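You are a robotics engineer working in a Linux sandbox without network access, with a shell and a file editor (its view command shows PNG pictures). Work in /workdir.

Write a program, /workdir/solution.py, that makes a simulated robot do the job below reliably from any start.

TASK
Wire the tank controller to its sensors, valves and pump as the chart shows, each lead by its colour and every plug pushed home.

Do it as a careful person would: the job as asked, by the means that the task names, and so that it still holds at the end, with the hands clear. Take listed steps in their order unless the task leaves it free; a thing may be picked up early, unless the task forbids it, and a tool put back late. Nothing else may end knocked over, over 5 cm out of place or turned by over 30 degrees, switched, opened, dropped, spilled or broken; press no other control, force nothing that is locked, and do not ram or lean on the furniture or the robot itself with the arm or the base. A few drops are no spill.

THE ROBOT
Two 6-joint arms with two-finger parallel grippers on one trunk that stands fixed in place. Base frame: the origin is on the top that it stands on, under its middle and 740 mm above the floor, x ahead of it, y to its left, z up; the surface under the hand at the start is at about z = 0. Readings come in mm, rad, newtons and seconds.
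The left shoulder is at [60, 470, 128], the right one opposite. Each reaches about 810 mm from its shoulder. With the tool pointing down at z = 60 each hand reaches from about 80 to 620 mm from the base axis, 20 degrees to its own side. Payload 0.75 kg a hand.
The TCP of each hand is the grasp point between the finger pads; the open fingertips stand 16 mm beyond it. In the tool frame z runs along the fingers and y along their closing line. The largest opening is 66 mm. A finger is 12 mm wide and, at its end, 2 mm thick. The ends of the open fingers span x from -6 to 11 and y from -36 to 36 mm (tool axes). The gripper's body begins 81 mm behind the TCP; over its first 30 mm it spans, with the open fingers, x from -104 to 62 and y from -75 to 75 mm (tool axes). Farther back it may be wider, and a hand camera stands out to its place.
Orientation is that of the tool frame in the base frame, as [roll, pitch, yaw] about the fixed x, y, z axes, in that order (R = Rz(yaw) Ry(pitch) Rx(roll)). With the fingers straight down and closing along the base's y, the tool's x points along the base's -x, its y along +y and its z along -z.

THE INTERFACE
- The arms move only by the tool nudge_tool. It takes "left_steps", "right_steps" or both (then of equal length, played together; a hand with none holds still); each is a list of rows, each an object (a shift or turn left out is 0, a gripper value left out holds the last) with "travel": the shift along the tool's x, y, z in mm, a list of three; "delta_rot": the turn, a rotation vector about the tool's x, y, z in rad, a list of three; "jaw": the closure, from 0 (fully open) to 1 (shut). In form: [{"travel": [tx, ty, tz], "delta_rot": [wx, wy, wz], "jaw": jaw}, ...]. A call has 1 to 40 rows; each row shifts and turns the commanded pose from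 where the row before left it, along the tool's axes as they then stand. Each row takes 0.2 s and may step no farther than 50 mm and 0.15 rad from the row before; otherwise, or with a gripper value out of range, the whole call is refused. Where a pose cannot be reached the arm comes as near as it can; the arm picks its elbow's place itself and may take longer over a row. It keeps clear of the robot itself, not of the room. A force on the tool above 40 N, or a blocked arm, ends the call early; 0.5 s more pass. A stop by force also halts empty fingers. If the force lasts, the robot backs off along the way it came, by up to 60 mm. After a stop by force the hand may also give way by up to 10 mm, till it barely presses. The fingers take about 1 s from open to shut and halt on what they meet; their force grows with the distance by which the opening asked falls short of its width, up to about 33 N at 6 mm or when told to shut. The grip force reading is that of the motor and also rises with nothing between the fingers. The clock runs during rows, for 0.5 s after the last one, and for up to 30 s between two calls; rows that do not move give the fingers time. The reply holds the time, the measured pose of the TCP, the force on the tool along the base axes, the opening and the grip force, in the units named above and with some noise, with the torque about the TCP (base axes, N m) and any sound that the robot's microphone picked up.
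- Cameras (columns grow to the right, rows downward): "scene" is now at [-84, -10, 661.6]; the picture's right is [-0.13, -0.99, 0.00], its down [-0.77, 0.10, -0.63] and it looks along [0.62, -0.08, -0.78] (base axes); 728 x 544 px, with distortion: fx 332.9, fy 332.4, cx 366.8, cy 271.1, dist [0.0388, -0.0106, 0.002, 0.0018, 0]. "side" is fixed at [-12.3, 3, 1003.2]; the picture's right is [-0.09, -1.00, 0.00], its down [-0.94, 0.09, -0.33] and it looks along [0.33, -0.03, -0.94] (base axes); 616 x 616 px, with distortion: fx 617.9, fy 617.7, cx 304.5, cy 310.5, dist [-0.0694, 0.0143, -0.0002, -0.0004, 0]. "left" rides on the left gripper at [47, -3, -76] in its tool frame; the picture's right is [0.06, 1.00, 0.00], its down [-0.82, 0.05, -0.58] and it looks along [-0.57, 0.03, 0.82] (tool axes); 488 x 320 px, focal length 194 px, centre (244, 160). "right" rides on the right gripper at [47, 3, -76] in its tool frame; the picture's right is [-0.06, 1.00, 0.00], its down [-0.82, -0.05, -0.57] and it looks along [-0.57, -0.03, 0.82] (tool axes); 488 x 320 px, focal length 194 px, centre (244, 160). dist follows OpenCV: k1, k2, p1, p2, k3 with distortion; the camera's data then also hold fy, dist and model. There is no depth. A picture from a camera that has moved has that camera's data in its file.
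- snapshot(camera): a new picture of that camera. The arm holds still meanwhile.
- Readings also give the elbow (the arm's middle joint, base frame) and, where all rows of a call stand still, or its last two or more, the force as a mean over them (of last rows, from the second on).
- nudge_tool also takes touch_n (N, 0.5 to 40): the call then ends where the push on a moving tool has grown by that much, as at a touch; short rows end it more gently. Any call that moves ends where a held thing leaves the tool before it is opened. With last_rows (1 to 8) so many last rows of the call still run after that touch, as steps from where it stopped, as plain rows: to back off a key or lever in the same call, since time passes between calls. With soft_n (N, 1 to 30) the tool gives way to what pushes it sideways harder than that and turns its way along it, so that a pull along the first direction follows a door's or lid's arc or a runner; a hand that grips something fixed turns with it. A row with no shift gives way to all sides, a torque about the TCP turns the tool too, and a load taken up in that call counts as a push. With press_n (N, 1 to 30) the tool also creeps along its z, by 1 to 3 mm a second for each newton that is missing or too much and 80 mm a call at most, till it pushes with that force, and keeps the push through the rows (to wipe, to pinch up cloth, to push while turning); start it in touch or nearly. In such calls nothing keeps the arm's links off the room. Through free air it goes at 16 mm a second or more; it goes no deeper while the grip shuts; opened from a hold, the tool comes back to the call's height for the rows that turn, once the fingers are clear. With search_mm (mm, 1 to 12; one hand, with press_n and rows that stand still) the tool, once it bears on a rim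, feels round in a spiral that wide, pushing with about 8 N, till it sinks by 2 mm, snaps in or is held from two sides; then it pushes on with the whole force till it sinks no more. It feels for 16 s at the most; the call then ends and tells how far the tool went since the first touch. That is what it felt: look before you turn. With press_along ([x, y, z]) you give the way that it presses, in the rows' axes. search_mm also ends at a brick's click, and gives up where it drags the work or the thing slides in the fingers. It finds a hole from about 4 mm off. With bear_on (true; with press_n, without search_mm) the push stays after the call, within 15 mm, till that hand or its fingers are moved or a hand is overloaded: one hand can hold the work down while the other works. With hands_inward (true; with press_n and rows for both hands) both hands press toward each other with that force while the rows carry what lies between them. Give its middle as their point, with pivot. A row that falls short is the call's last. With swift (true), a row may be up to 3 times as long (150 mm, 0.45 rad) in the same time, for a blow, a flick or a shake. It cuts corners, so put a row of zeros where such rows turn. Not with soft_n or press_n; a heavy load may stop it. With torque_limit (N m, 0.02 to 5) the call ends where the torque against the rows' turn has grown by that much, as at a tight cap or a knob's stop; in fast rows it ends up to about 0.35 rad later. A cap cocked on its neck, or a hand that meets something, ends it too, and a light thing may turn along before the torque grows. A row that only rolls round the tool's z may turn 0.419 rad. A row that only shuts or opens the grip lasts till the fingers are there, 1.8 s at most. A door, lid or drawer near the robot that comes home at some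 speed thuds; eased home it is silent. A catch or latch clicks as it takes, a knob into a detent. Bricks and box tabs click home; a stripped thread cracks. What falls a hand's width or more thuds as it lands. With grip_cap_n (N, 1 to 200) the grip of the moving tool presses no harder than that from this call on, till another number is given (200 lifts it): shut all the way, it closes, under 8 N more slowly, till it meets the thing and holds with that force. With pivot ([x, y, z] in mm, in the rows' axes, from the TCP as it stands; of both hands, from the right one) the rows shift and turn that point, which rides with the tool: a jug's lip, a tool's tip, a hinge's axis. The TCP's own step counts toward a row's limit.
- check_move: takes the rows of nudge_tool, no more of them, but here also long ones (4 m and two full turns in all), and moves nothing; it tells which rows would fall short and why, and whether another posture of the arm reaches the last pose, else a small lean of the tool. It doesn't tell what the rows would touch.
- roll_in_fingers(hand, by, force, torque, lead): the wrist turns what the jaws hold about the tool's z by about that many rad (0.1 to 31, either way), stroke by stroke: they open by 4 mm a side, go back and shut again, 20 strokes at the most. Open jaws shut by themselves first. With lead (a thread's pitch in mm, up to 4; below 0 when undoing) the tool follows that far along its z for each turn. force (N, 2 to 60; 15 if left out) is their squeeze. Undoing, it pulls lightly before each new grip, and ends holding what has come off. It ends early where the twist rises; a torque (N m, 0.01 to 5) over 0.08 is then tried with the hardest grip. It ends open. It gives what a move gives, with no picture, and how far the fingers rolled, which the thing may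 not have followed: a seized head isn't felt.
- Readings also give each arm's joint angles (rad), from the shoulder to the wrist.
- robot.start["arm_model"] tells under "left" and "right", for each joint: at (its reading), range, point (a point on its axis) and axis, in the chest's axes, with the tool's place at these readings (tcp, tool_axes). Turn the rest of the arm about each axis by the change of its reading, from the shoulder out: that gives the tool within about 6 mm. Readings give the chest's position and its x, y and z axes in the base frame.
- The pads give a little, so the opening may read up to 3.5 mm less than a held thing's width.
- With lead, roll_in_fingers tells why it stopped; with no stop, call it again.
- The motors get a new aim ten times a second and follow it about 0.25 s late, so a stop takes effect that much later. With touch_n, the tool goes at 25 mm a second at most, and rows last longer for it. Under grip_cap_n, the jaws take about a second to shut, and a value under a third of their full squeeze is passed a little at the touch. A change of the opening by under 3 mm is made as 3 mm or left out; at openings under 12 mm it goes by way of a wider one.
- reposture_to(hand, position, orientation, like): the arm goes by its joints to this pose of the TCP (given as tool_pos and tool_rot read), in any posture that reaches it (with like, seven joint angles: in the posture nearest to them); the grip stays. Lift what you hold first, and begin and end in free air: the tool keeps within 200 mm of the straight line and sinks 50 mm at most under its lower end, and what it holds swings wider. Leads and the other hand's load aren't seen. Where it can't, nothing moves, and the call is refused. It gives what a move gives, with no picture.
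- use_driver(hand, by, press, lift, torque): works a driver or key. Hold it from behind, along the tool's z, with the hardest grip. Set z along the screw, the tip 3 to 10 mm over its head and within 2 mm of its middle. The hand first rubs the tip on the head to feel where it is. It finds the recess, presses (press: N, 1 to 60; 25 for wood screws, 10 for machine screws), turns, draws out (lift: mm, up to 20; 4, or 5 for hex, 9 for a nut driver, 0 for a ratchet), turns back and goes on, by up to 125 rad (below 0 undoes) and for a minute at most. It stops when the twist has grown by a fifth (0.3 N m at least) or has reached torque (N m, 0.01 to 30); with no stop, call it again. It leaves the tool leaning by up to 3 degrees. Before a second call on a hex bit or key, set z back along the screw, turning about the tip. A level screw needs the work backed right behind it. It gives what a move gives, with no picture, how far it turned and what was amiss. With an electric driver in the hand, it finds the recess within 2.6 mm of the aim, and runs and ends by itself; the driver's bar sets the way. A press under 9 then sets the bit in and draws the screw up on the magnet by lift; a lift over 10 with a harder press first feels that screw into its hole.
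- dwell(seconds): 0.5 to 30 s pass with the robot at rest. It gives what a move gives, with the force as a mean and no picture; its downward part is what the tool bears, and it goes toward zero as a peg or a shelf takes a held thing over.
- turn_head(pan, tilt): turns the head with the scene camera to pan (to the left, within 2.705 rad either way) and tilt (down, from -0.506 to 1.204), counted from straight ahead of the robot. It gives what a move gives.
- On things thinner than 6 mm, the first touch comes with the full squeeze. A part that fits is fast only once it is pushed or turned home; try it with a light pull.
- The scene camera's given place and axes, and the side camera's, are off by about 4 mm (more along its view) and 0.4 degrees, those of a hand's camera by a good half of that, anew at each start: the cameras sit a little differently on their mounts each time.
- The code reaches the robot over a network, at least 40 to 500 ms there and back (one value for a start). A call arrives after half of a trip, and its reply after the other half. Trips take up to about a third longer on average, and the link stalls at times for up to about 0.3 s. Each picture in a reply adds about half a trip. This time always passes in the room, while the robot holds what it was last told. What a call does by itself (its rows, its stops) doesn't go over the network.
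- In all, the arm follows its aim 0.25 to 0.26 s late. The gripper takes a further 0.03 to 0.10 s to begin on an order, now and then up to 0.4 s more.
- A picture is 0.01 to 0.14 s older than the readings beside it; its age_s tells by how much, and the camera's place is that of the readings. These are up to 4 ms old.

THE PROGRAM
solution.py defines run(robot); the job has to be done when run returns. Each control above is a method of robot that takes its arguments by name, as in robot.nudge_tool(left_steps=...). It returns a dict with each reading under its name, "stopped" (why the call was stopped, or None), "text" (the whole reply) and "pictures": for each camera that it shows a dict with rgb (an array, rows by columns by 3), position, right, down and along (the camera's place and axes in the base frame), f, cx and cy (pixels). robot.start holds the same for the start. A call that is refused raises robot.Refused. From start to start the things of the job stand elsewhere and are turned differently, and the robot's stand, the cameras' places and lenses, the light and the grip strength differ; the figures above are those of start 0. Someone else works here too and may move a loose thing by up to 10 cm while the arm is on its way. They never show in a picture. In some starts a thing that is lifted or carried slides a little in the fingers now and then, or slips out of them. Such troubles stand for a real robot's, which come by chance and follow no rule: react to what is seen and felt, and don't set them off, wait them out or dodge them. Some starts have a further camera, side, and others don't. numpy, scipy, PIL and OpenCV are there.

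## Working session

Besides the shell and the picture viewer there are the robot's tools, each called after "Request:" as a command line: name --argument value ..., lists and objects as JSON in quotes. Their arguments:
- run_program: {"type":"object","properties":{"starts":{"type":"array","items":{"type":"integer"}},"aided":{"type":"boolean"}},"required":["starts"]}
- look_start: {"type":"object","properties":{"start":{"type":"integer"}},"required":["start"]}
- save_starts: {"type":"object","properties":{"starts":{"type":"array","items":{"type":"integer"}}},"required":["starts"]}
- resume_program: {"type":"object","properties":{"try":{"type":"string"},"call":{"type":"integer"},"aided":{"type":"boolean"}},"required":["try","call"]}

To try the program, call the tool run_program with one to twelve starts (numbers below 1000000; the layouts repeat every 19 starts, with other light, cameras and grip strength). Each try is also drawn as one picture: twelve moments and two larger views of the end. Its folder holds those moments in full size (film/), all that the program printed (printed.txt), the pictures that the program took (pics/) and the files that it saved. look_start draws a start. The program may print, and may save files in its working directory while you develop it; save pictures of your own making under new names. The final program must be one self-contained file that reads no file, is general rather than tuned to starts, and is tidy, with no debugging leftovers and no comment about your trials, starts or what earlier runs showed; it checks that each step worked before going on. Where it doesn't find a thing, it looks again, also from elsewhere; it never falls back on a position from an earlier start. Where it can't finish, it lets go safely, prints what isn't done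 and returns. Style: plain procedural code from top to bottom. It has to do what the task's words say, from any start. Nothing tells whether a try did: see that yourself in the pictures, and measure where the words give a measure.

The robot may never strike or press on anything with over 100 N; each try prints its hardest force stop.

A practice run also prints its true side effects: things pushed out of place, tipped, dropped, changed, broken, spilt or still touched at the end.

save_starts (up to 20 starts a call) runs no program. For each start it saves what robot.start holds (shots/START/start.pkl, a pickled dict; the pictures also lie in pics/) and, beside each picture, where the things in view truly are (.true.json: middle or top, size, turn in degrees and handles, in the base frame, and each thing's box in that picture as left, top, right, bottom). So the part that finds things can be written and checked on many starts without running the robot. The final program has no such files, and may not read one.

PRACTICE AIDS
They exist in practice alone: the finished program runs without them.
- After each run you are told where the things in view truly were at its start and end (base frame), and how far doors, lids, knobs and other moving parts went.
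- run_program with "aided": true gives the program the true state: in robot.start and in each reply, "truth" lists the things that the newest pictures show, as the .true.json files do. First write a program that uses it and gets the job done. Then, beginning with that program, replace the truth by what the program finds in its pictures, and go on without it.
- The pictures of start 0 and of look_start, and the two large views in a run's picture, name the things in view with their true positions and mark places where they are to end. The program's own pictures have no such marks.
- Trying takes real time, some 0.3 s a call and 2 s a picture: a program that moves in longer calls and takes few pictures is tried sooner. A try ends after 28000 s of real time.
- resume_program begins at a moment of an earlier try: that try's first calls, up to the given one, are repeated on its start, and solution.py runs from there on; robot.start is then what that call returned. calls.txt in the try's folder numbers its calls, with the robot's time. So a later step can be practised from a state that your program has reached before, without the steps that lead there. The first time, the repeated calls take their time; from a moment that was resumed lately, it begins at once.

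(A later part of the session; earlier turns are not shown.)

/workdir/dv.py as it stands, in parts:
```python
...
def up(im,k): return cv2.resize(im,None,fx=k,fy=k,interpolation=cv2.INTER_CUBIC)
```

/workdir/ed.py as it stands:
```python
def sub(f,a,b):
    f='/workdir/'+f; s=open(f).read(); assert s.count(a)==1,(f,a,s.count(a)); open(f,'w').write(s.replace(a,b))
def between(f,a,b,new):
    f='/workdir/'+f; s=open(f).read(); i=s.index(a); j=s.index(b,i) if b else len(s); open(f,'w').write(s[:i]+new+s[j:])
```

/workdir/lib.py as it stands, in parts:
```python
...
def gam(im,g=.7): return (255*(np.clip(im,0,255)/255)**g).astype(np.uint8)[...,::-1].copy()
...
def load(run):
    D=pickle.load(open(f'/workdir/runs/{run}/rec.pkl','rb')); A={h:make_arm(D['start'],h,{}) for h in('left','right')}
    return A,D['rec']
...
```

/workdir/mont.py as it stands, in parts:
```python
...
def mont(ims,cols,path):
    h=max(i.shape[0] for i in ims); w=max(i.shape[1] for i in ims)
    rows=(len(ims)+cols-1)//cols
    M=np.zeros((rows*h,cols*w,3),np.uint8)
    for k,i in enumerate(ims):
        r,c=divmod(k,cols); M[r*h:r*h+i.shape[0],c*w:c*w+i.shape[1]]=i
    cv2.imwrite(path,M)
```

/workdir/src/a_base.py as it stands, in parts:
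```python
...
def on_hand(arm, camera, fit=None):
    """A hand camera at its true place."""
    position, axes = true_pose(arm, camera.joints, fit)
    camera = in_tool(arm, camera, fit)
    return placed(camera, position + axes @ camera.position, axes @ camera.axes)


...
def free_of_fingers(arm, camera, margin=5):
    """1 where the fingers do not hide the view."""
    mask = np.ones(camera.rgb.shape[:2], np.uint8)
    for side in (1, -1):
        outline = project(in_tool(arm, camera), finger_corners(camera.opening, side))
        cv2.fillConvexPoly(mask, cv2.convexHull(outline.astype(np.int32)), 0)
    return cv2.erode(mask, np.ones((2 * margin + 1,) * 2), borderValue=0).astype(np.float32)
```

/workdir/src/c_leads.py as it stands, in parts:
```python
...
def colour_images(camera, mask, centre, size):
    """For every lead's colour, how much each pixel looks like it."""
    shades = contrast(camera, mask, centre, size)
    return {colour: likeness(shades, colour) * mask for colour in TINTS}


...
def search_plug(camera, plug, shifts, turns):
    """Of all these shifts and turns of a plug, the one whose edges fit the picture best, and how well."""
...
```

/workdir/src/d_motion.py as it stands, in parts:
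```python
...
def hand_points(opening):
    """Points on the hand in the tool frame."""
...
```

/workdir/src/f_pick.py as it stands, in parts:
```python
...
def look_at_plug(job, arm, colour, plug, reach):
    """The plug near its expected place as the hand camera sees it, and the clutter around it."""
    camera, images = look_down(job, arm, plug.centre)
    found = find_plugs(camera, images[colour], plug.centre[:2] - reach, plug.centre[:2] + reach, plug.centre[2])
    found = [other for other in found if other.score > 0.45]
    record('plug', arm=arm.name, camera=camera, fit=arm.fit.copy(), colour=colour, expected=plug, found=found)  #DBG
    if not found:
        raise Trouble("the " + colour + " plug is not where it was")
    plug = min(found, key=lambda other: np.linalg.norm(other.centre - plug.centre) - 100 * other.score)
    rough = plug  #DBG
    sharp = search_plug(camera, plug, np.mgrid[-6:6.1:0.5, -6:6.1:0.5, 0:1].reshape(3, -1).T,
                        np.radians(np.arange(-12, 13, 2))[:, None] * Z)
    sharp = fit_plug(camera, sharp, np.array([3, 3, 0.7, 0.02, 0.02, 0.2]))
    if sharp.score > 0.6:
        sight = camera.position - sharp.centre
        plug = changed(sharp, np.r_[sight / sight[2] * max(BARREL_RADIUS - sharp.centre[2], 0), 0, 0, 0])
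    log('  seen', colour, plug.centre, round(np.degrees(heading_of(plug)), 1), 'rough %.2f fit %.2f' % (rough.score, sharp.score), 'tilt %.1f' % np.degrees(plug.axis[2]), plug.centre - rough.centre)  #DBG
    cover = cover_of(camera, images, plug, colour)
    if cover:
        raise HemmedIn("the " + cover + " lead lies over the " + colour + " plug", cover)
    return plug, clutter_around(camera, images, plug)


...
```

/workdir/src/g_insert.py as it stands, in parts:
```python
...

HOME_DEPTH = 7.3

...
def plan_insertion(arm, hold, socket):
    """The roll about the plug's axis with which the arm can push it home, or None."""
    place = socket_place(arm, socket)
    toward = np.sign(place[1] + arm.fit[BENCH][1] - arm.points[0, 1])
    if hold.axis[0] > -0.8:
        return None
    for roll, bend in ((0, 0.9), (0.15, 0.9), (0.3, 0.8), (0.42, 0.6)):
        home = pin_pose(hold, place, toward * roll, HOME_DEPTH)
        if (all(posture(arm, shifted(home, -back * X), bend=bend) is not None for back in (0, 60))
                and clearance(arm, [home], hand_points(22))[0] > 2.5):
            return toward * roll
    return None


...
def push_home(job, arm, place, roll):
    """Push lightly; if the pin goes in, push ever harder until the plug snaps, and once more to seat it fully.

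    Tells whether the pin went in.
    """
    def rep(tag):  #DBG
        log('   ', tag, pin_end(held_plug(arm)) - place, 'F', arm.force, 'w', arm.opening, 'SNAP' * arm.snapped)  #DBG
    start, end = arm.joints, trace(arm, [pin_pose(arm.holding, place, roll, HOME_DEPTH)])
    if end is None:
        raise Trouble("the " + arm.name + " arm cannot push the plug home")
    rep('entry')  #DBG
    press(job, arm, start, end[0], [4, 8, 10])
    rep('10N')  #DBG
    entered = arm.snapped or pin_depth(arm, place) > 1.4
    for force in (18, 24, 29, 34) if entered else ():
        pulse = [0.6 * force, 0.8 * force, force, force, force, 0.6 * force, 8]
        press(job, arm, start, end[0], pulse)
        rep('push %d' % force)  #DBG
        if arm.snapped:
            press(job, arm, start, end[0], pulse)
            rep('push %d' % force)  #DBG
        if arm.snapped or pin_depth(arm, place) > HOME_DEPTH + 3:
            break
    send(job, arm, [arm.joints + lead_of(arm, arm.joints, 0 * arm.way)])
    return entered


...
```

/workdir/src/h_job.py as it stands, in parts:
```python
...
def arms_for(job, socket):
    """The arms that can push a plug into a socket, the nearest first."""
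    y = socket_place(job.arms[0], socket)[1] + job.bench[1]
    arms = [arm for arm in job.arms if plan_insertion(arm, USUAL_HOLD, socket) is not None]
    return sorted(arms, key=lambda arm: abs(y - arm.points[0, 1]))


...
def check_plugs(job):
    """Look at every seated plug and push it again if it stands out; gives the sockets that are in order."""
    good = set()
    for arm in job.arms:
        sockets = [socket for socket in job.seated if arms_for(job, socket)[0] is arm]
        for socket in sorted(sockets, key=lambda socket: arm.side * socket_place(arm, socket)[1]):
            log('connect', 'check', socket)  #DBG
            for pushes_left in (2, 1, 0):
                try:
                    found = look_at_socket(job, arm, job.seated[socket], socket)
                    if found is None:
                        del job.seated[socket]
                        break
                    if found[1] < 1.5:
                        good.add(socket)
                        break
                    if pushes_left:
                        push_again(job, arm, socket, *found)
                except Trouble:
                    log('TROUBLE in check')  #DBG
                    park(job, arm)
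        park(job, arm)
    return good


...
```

View /workdir/v/a.png

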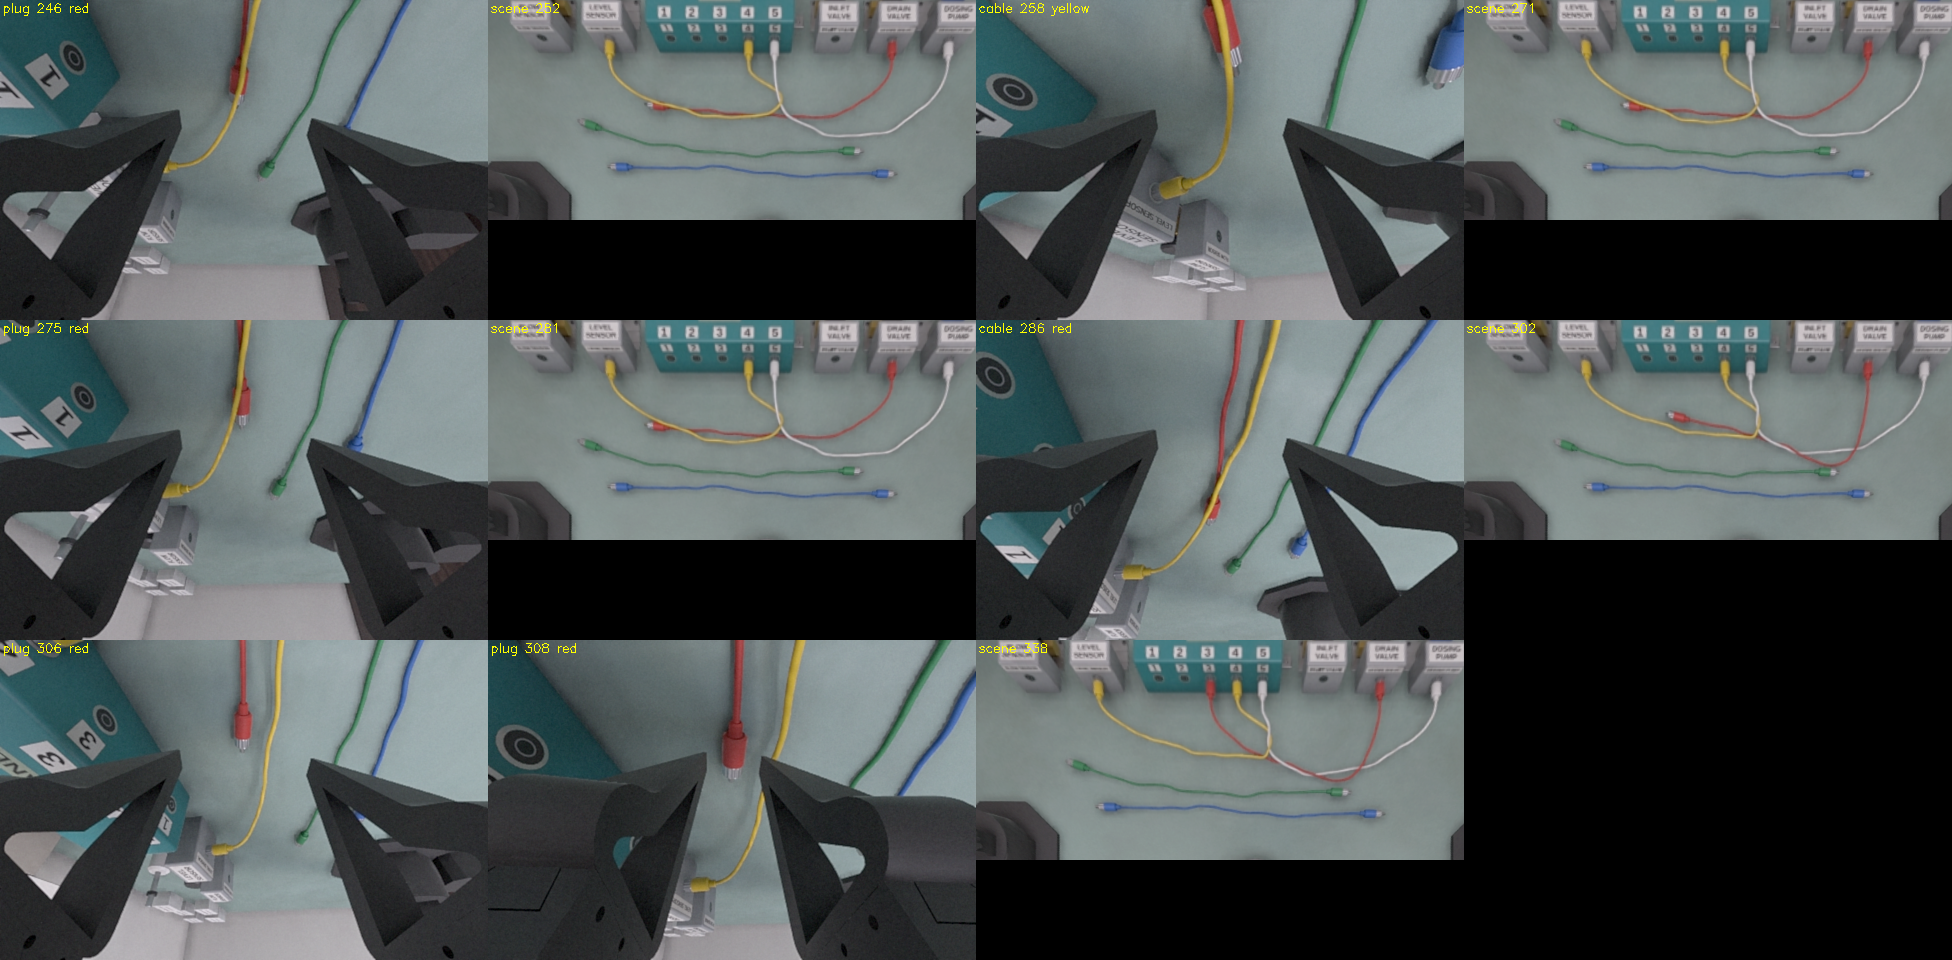

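```bash
cd /workdir; grep -n -B14 -A12 "shifted" runs/016_start14/log.txt | cut -c1-170; python3 summ.py 016
```

```text
24- [0.6 0.8 0.4 0.4 0.4]
25- [0.3 0.4 0.3 0.3 0.7]]
26-  70.6 connect white 9 [(array([-32., 176.,   7.]), 84, np.float64(0.88)), (array([ -62., -318.,    7.]), -90, np.float64(0.85))]
27-  70.6   grasp {'lean': 0.26, 'roll': 0.0, 'along': 0.0, 'opening': 28.0, 'floor': 0.0, 'flip': 0.0, 'cost': 0.0}
28-  78.9   seen white [ -60.8 -309.5    8.4] -93.8 rough 0.91 fit 0.75 tilt 0.7 [1.7 1.5 0.9]
29-  78.9   grasp {'lean': 0.26, 'roll': 0.0, 'along': 0.0, 'opening': 28.0, 'floor': 0.0, 'flip': 0.0, 'cost': 0.0}
30-  81.2   seen white [ -65.8 -318.5    8.4] -99.0 rough 0.64 fit 0.46 tilt 0.0 [0. 0. 0.]
31-  81.2   grasp {'lean': 0.26, 'roll': 0.0, 'along': 0.0, 'opening': 28.0, 'floor': 0.0, 'flip': 0.0, 'cost': 0.0}
32-  83.4   settle [ 0.8 -1.  -1.2]
33-  85.0   down [-0.7  0.6 -0.7]
34-  87.8   holding 14.0 [1.9 0.  8.5] 14.9
35-  95.0   in hand [ 0.2  0.2 10.9] lean 19.1 yaw -0.4 score 0.36 0.57 tip [-25.5   0.   19.8]
36-  95.0   in hand [10.3  0.6  6.8] lean 15.2 yaw -0.9 score 0.71 0.88 tip [-15.9   0.1  14. ]
37-  95.0   socket [-0.2  1.9 -0.2] 38 1.0
38:  95.0 TROUBLE the white plug has shifted in the fingers
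39-  95.0   lay down [ -90.  -400.3] -0.01761280233017875
40- 106.8 connect white 9 [(array([-65.,  11.,   7.]), 72, np.float64(0.84)), (array([ -82., -430.,    7.]), -33, np.float64(0.81))]
41- 106.8   grasp {'lean': 0.26, 'roll': 0.0, 'along': -4.0, 'opening': 28.0, 'floor': 0.0, 'flip': 0.0, 'cost': 0.7}
42- 110.4   seen white [ -82.2 -421.2    8.7] -33.2 rough 1.00 fit 0.90 tilt -0.9 [-1.2  1.8  1.2]
43- 110.4   grasp {'lean': 0.26, 'roll': 0.0, 'along': -4.0, 'opening': 28.0, 'floor': 0.0, 'flip': 0.0, 'cost': 0.7}
44- 112.8   seen white [ -82.9 -420.6    9.2] -33.2 rough 0.89 fit 0.96 tilt -0.2 [-1.2  2.1  0.5]
45- 112.8   grasp {'lean': 0.26, 'roll': 0.0, 'along': -4.0, 'opening': 28.0, 'floor': 0.0, 'flip': 0.0, 'cost': 0.7}
46- 115.0   settle [1.5 0.4 0.6]
47- 116.1   settle [1.2 0.2 0.3]
48- 117.8   down [-0.5  0.7 -0.1]
49- 120.5   holding 13.6 [-2.2 -0.  10.2] 15.2
50- 125.0   in hand [-2.4  0.3 10.9] lean 14.9 yaw -0.1 score 0.71 0.85 tip [-28.7   0.3  17.9]
== 016_start0
  67 whi 9: w13.6 h14/.90 s1 e(-0.3,-0.6) 10>3.3 18>6.9 24>8.6*
 110 whi 4: w13.6 h9/.93 s7 e(1.9,-0.5) 10>-1.8 MISS h9/.91 s2 e(-0.1,0.3) 10>3.0 18>7.4*
 169 yel 6: w13.6 h14/.91 s1 e(-0.1,0.1) 10>3.0 18>4.8 24>9.2*
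 215 yel 3: w13.6 h14/.97 s7 e(1.3,-0.5) 10>-0.1 MISS h14/.96 s1 e(-0.2,-1.1) 10>1.5 18>3.4 24>7.7*
 276 red 8: w13.6 h14/.81 s1 e(0.1,-0.2) 10>4.6 18>9.3*
 318 red 2: w13.6 h14/.88 s5 e(-0.1,0.4) 10>2.1 18>6.5*
 365 gre 7: w13.6 h14/.91 s2 e(-0.2,0.1) 10>4.4 18>8.8*
 409 gre 0: w13.6 h14/.85 s7 e(0.3,1.5) 10>3.5 18>8.2*
 457 blu 5: w13.6 h14/.79 s3 e(0.2,-0.2) 10>2.7 18>6.8 24>9.5*
 502 blu 1: w13.6 h14/.90 s7 e(0.4,2.0) 10>3.9 18>8.3*
== 016_start1
  72 gre 7: w13.5 h14/.84 s2 e(-0.1,-1.5) 10>3.4 18>6.3 24>8.9*
 123 gre 0: w13.5 h10/.85 s1 e(0.1,0.1) 10>3.4 18>5.0 STOPb 24>9.0*
 170 whi 9: w13.5 h10/.79 s1 e(-0.2,-0.6) 10>1.9 18>3.8 24>8.3*
 219 whi 4: w13.5 h14/.94 s1 e(0.5,-0.0) 10>2.6 18>7.1*
 264 red 8: w13.5 h14/.90 s2 e(0.6,-1.2) 10>3.6 18>8.5*
 308 red 2: w13.5 h13/.91 s7 e(0.1,0.2) 10>6.3 18>9.2*
 361 yel 6: w13.5 h14/.90 s5 e(0.7,-0.3) 10>4.2 18>8.9*
 409 yel 3: w13.5 h13/.90 s7 e(0.6,-1.9) 10>0.3 MISS h13/.94 s7 e(-0.5,-1.4) 10>2.7 18>4.5 24>5.3 29>9.8*
 486 blu 5: w13.5 h13/.81 s2 e(0.0,-0.1) 10>2.8 18>4.9 24>9.0*
 534 blu 1: w13.5 h14/.90 s2 e(1.3,-0.6) 10>1.0 MISS h11/.88 s7 e(0.2,-1.7) 10>3.8 18>6.9 STOPb 24>9.4* TRACE
== 016_start14
  70 whi 9: w14.0 h19/.57 h15/.88 TROUBLE(the white plug has shifted in the fingers) LAY
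 106 whi 9: w13.6 h14/.85 s1 e(0.2,0.2) 10>3.3 18>7.9*
 143 whi 4: w14.0 h8/.82 s2 e(-0.5,-0.4) 10>2.9 18>6.9*
 185 red 8: w13.6 h14/.88 s4 e(-0.1,-2.0) 10>3.6 18>8.5*
 230 red 2: w13.6 h14/.96 s1 e(-0.1,-0.7) 10>2.6 18>4.2 STOPb 24>8.2*
 272 gre 7: w13.6 h12/.87 s7 e(-0.0,-1.5) 10>3.2 18>5.2 24>8.9*
 323 gre 0: w13.6 h14/.88 s1 e(0.3,-0.7) 10>2.3 18>3.7 24>4.2 STOPb 29>8.3*
 368 blu 5: w13.6 h14/.84 s4 e(0.5,-0.7) 10>3.2 18>4.8 24>8.3*
 414 blu 1: w13.6 h14/.91 s7 e(-1.3,1.0) 10>1.3 MISS h15/.88 s1 e(0.3,-0.0) 10>2.0 18>3.7 24>8.3*
 478 yel 6: w13.6 h14/.94 s1 e(0.4,1.5) 10>4.1 18>8.5*
 519 yel 3: w13.6 h23/.43 h32/.90 s7 e(0.0,0.4) 10>3.2 18>8.0*
== 016_start16
  59 yel 6: w13.3 h14/.96 s1 e(0.1,-0.6) 10>4.1 18>8.3*
  92 yel 3: w13.3 h14/.94 s1 e(0.2,0.1) 10>3.4 18>8.2*
 126 whi 9: w13.3 h15/.90 s1 e(-0.5,-0.5) 10>3.2 18>8.1*
 158 whi 4: w13.3 h15/.90 s4 e(-0.6,0.5) 10>3.0 18>7.7*
 200 red 8: w13.3 h13/.90 s5 e(-0.5,0.2) 10>5.3 18>9.2*
 236 red 2: w13.7 h14/.79 s7 e(15.4,-8.6) 10>-0.5 MISS h13/.79 s7 e(10.5,-3.7) 10>-0.3 MISS h13/.78 s7 e(9.9,-3.7) 10>0.1 MISS h11/.75 s7 e(8.5,-3.0) 10>-0.7 MISS h10/.81 s7 e(5.2,-1.7) 10>-0.6 MISS TROUBLE(the red plug does not go into its socket) LAY
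 334 red 2: w13.3 h14/.81 s7 e(0.1,0.4) 10>4.0 18>7.9*
 371 gre 7: w13.3 h14/.90 s3 e(-0.2,-0.5) 10>5.1 18>9.4*
 406 gre 0: w13.7 h14/.88 s7 e(-0.1,0.4) 10>1.9 18>3.7 24>8.2*
 445 blu 5: w13.3 h14/.82 s1 e(-0.0,0.4) 10>3.6 18>7.7*
 477 blu 1: w13.3 h14/.93 s2 e(-0.1,0.5) 10>2.6 18>4.8 24>5.9 STOPb 29>5.4 STOPb 34>6.9 MISS h16/.87 s3 e(0.3,-0.9) 10>2.9 18>4.4 24>5.2 STOPb 29>5.3 STOPb 34>5.6 MISS h10/.88 s1 e(-0.0,-0.2) 10>2.5 18>4.2 24>4.8 STOPb 29>4.6 STOPb 34>6.8 MISS h9/.88 TROUBLE(the blue plug has shifted in the fingers) LAY
 552 blu 1: w13.3 h16/.87 s2 e(-0.3,0.4) 10>3.0 18>4.6 24>5.2 STOPb 29>6.4 STOPb 34>6.8 MISS h11/.93 s2 e(-0.1,-0.6) 10>2.3 18>4.1 24>5.2 STOPb 29>3.8 STOPb 34>4.2 MISS h5/.88 TRACE
```

```bash
cd /workdir; cat > t17.py <<'E'
exec(open('lib.py').read())
A,R=load('016_start14'); ims=[]
for r in R:
    if r['kind']=='plug' and r['t']<85:
        a=A[r['arm']]; a.fit=r['fit']; c=r['camera']; pic=c; c=on_hand(a,c)
        I=colour_images(c,free_of_fingers(a,pic,1),r['expected'].centre,70)
        ims+=[up(gam(c.rgb),2),up(cv2.cvtColor((255*I['white']).astype(np.uint8),cv2.COLOR_GRAY2BGR),2)]
        print(r['expected'],r['found'])
mont(ims,2,'v/a.png')
E
python3 t17.py
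```

```text
namespace(centre=array([ -62.5 , -317.5 ,    7.47]), axis=array([ 0., -1.,  0.]), score=np.float64(0.850733343020159)) [namespace(centre=array([ -62.5 , -311.  ,    7.47]), axis=array([-0.1 , -0.99,  0.  ]), score=np.float64(0.9101488026541966)), namespace(centre=array([ -58.5 , -282.  ,    7.47]), axis=array([0.1 , 0.99, 0.  ]), score=np.float64(0.5024643400210577))]
namespace(centre=array([ -60.8 , -309.49,    8.39]), axis=array([-0.07, -1.  ,  0.01])) [namespace(centre=array([ -65.8 , -318.49,    8.39]), axis=array([-0.16, -0.99,  0.  ]), score=np.float64(0.6441909684207185))]
```

View /workdir/v/a.png

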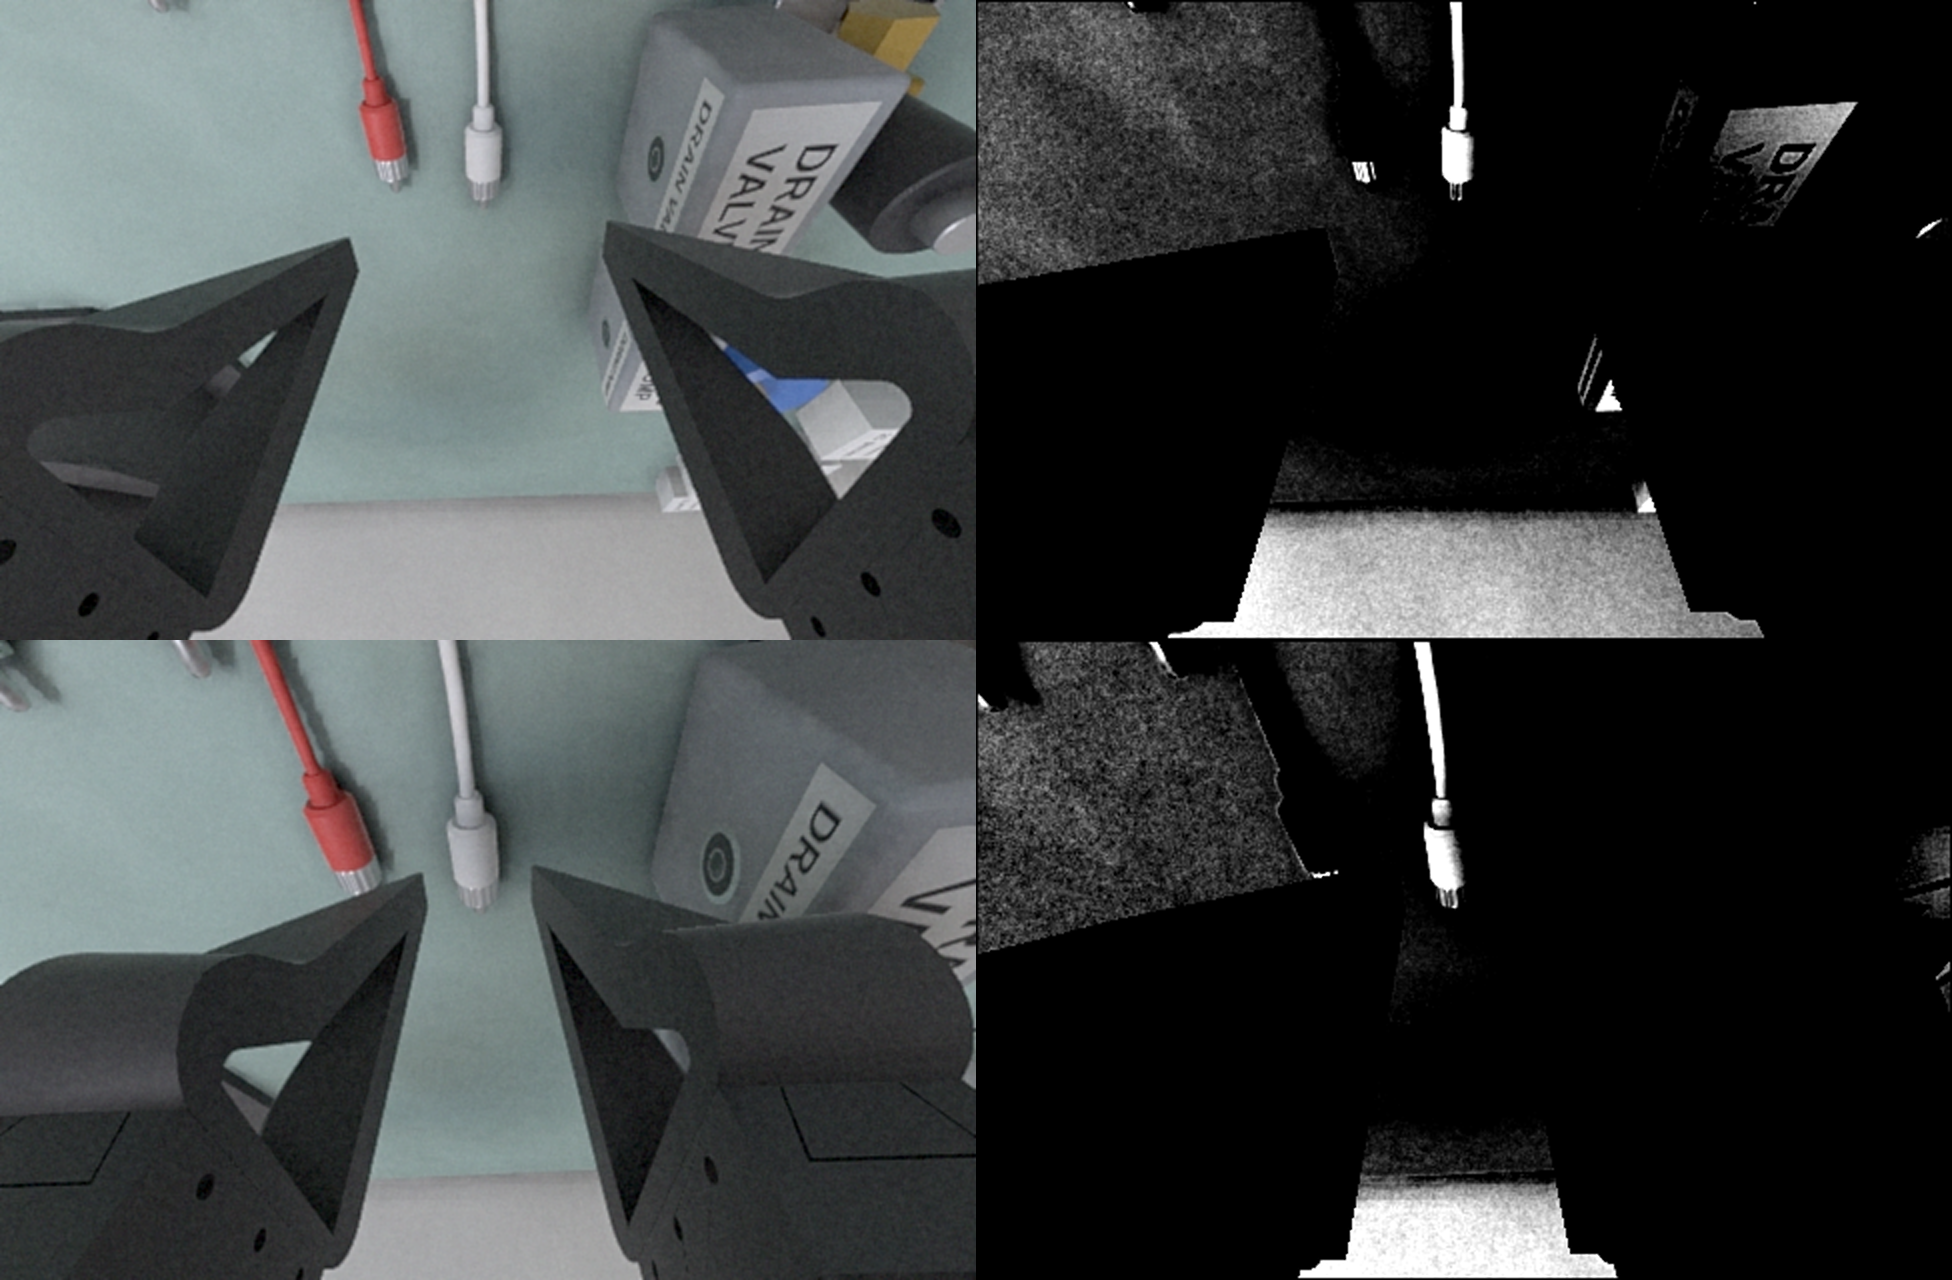

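```bash
cd /workdir; python3 - <<'E'
from ed import *
between('src/f_pick.py','    plug = min(found, key=lambda other: np.linalg.norm(other.centre - plug.centre) - 100','    sharp = fit_plug','''    guesses = [plug, min(found, key=lambda other: np.linalg.norm(other.centre - plug.centre) - 100 * other.score)]
    shifts, turns = np.mgrid[-6:6.1:0.5, -6:6.1:0.5, 0:1].reshape(3, -1).T, np.radians(np.arange(-12, 13, 2))[:, None] * Z
    plug = guesses[1]
    rough = plug  #DBG
    sharp = max((search_plug(camera, guess, shifts, turns) for guess in guesses
                 if np.linalg.norm(guess.centre - plug.centre) < 16), key=lambda other: other.score)
''')
sub('src/g_insert.py','HOME_DEPTH = 7.3','HOME_DEPTH = 8.3')
sub('src/g_insert.py','hand_points(22))[0] > 2.5','hand_points(22))[0] > 1.5')
sub('src/g_insert.py','> HOME_DEPTH + 3','> HOME_DEPTH + 2')
sub('src/h_job.py','if found[1] < 1.5:','if found[1] < 1.2:')
sub('src/h_job.py','if arms_for(job, socket)[0] is arm]','if (arms_for(job, socket) + job.arms)[0] is arm]')
E
cat > t17.py <<'E'
exec(open('lib.py').read())
A,R=load('016_start14'); ims=[]
for r in R:
    if r['kind']=='plug' and r['t']<200:
        a=A[r['arm']]; a.fit=r['fit']; pic=r['camera']
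        hand_picture=lambda j,a:pic
        t0=time.time()
        try: look_at_plug(None,a,r['colour'],r['expected'],25)
        except Trouble as e: print(e)
        print(round(time.time()-t0,2))
E
python3 t17.py; python3 build.py 1150
```

```text
  seen white [ -60.8  -309.49    8.39] -93.8 rough 0.91 fit 0.75 tilt 0.7 [1.7  1.51 0.92]
0.22
  seen white [ -60.57 -307.99   10.  ] -93.8 rough 0.64 fit 0.72 tilt -4.4 [ 5.22 10.5   1.6 ]
0.22
  seen white [ -82.25 -421.19    8.72] -33.2 rough 1.00 fit 0.90 tilt -0.9 [-1.75  1.81  1.25]
0.21
  seen white [ -82.99 -420.55    9.23] -33.3 rough 0.89 fit 0.96 tilt -0.4 [-1.25  2.14  0.52]
0.2
  seen white [-66.25   9.32   8.83] 73.6 rough 0.90 fit 0.84 tilt 0.2 [ 0.75 -1.18  1.36]
0.17
  seen white [-66.76   8.56   9.25] 73.4 rough 0.79 fit 0.85 tilt 0.1 [-0.01 -3.26  0.42]
0.16
  seen red [-101.08 -297.45    7.47] -91.6 rough 1.00 fit 0.84 tilt 0.7 [-0.08  1.55  0.  ]
0.15
  seen red [-101.19 -297.41    7.47] -91.7 rough 0.99 fit 0.82 tilt -0.1 [0.89 2.05 0.  ]
0.15
1650 lines
```

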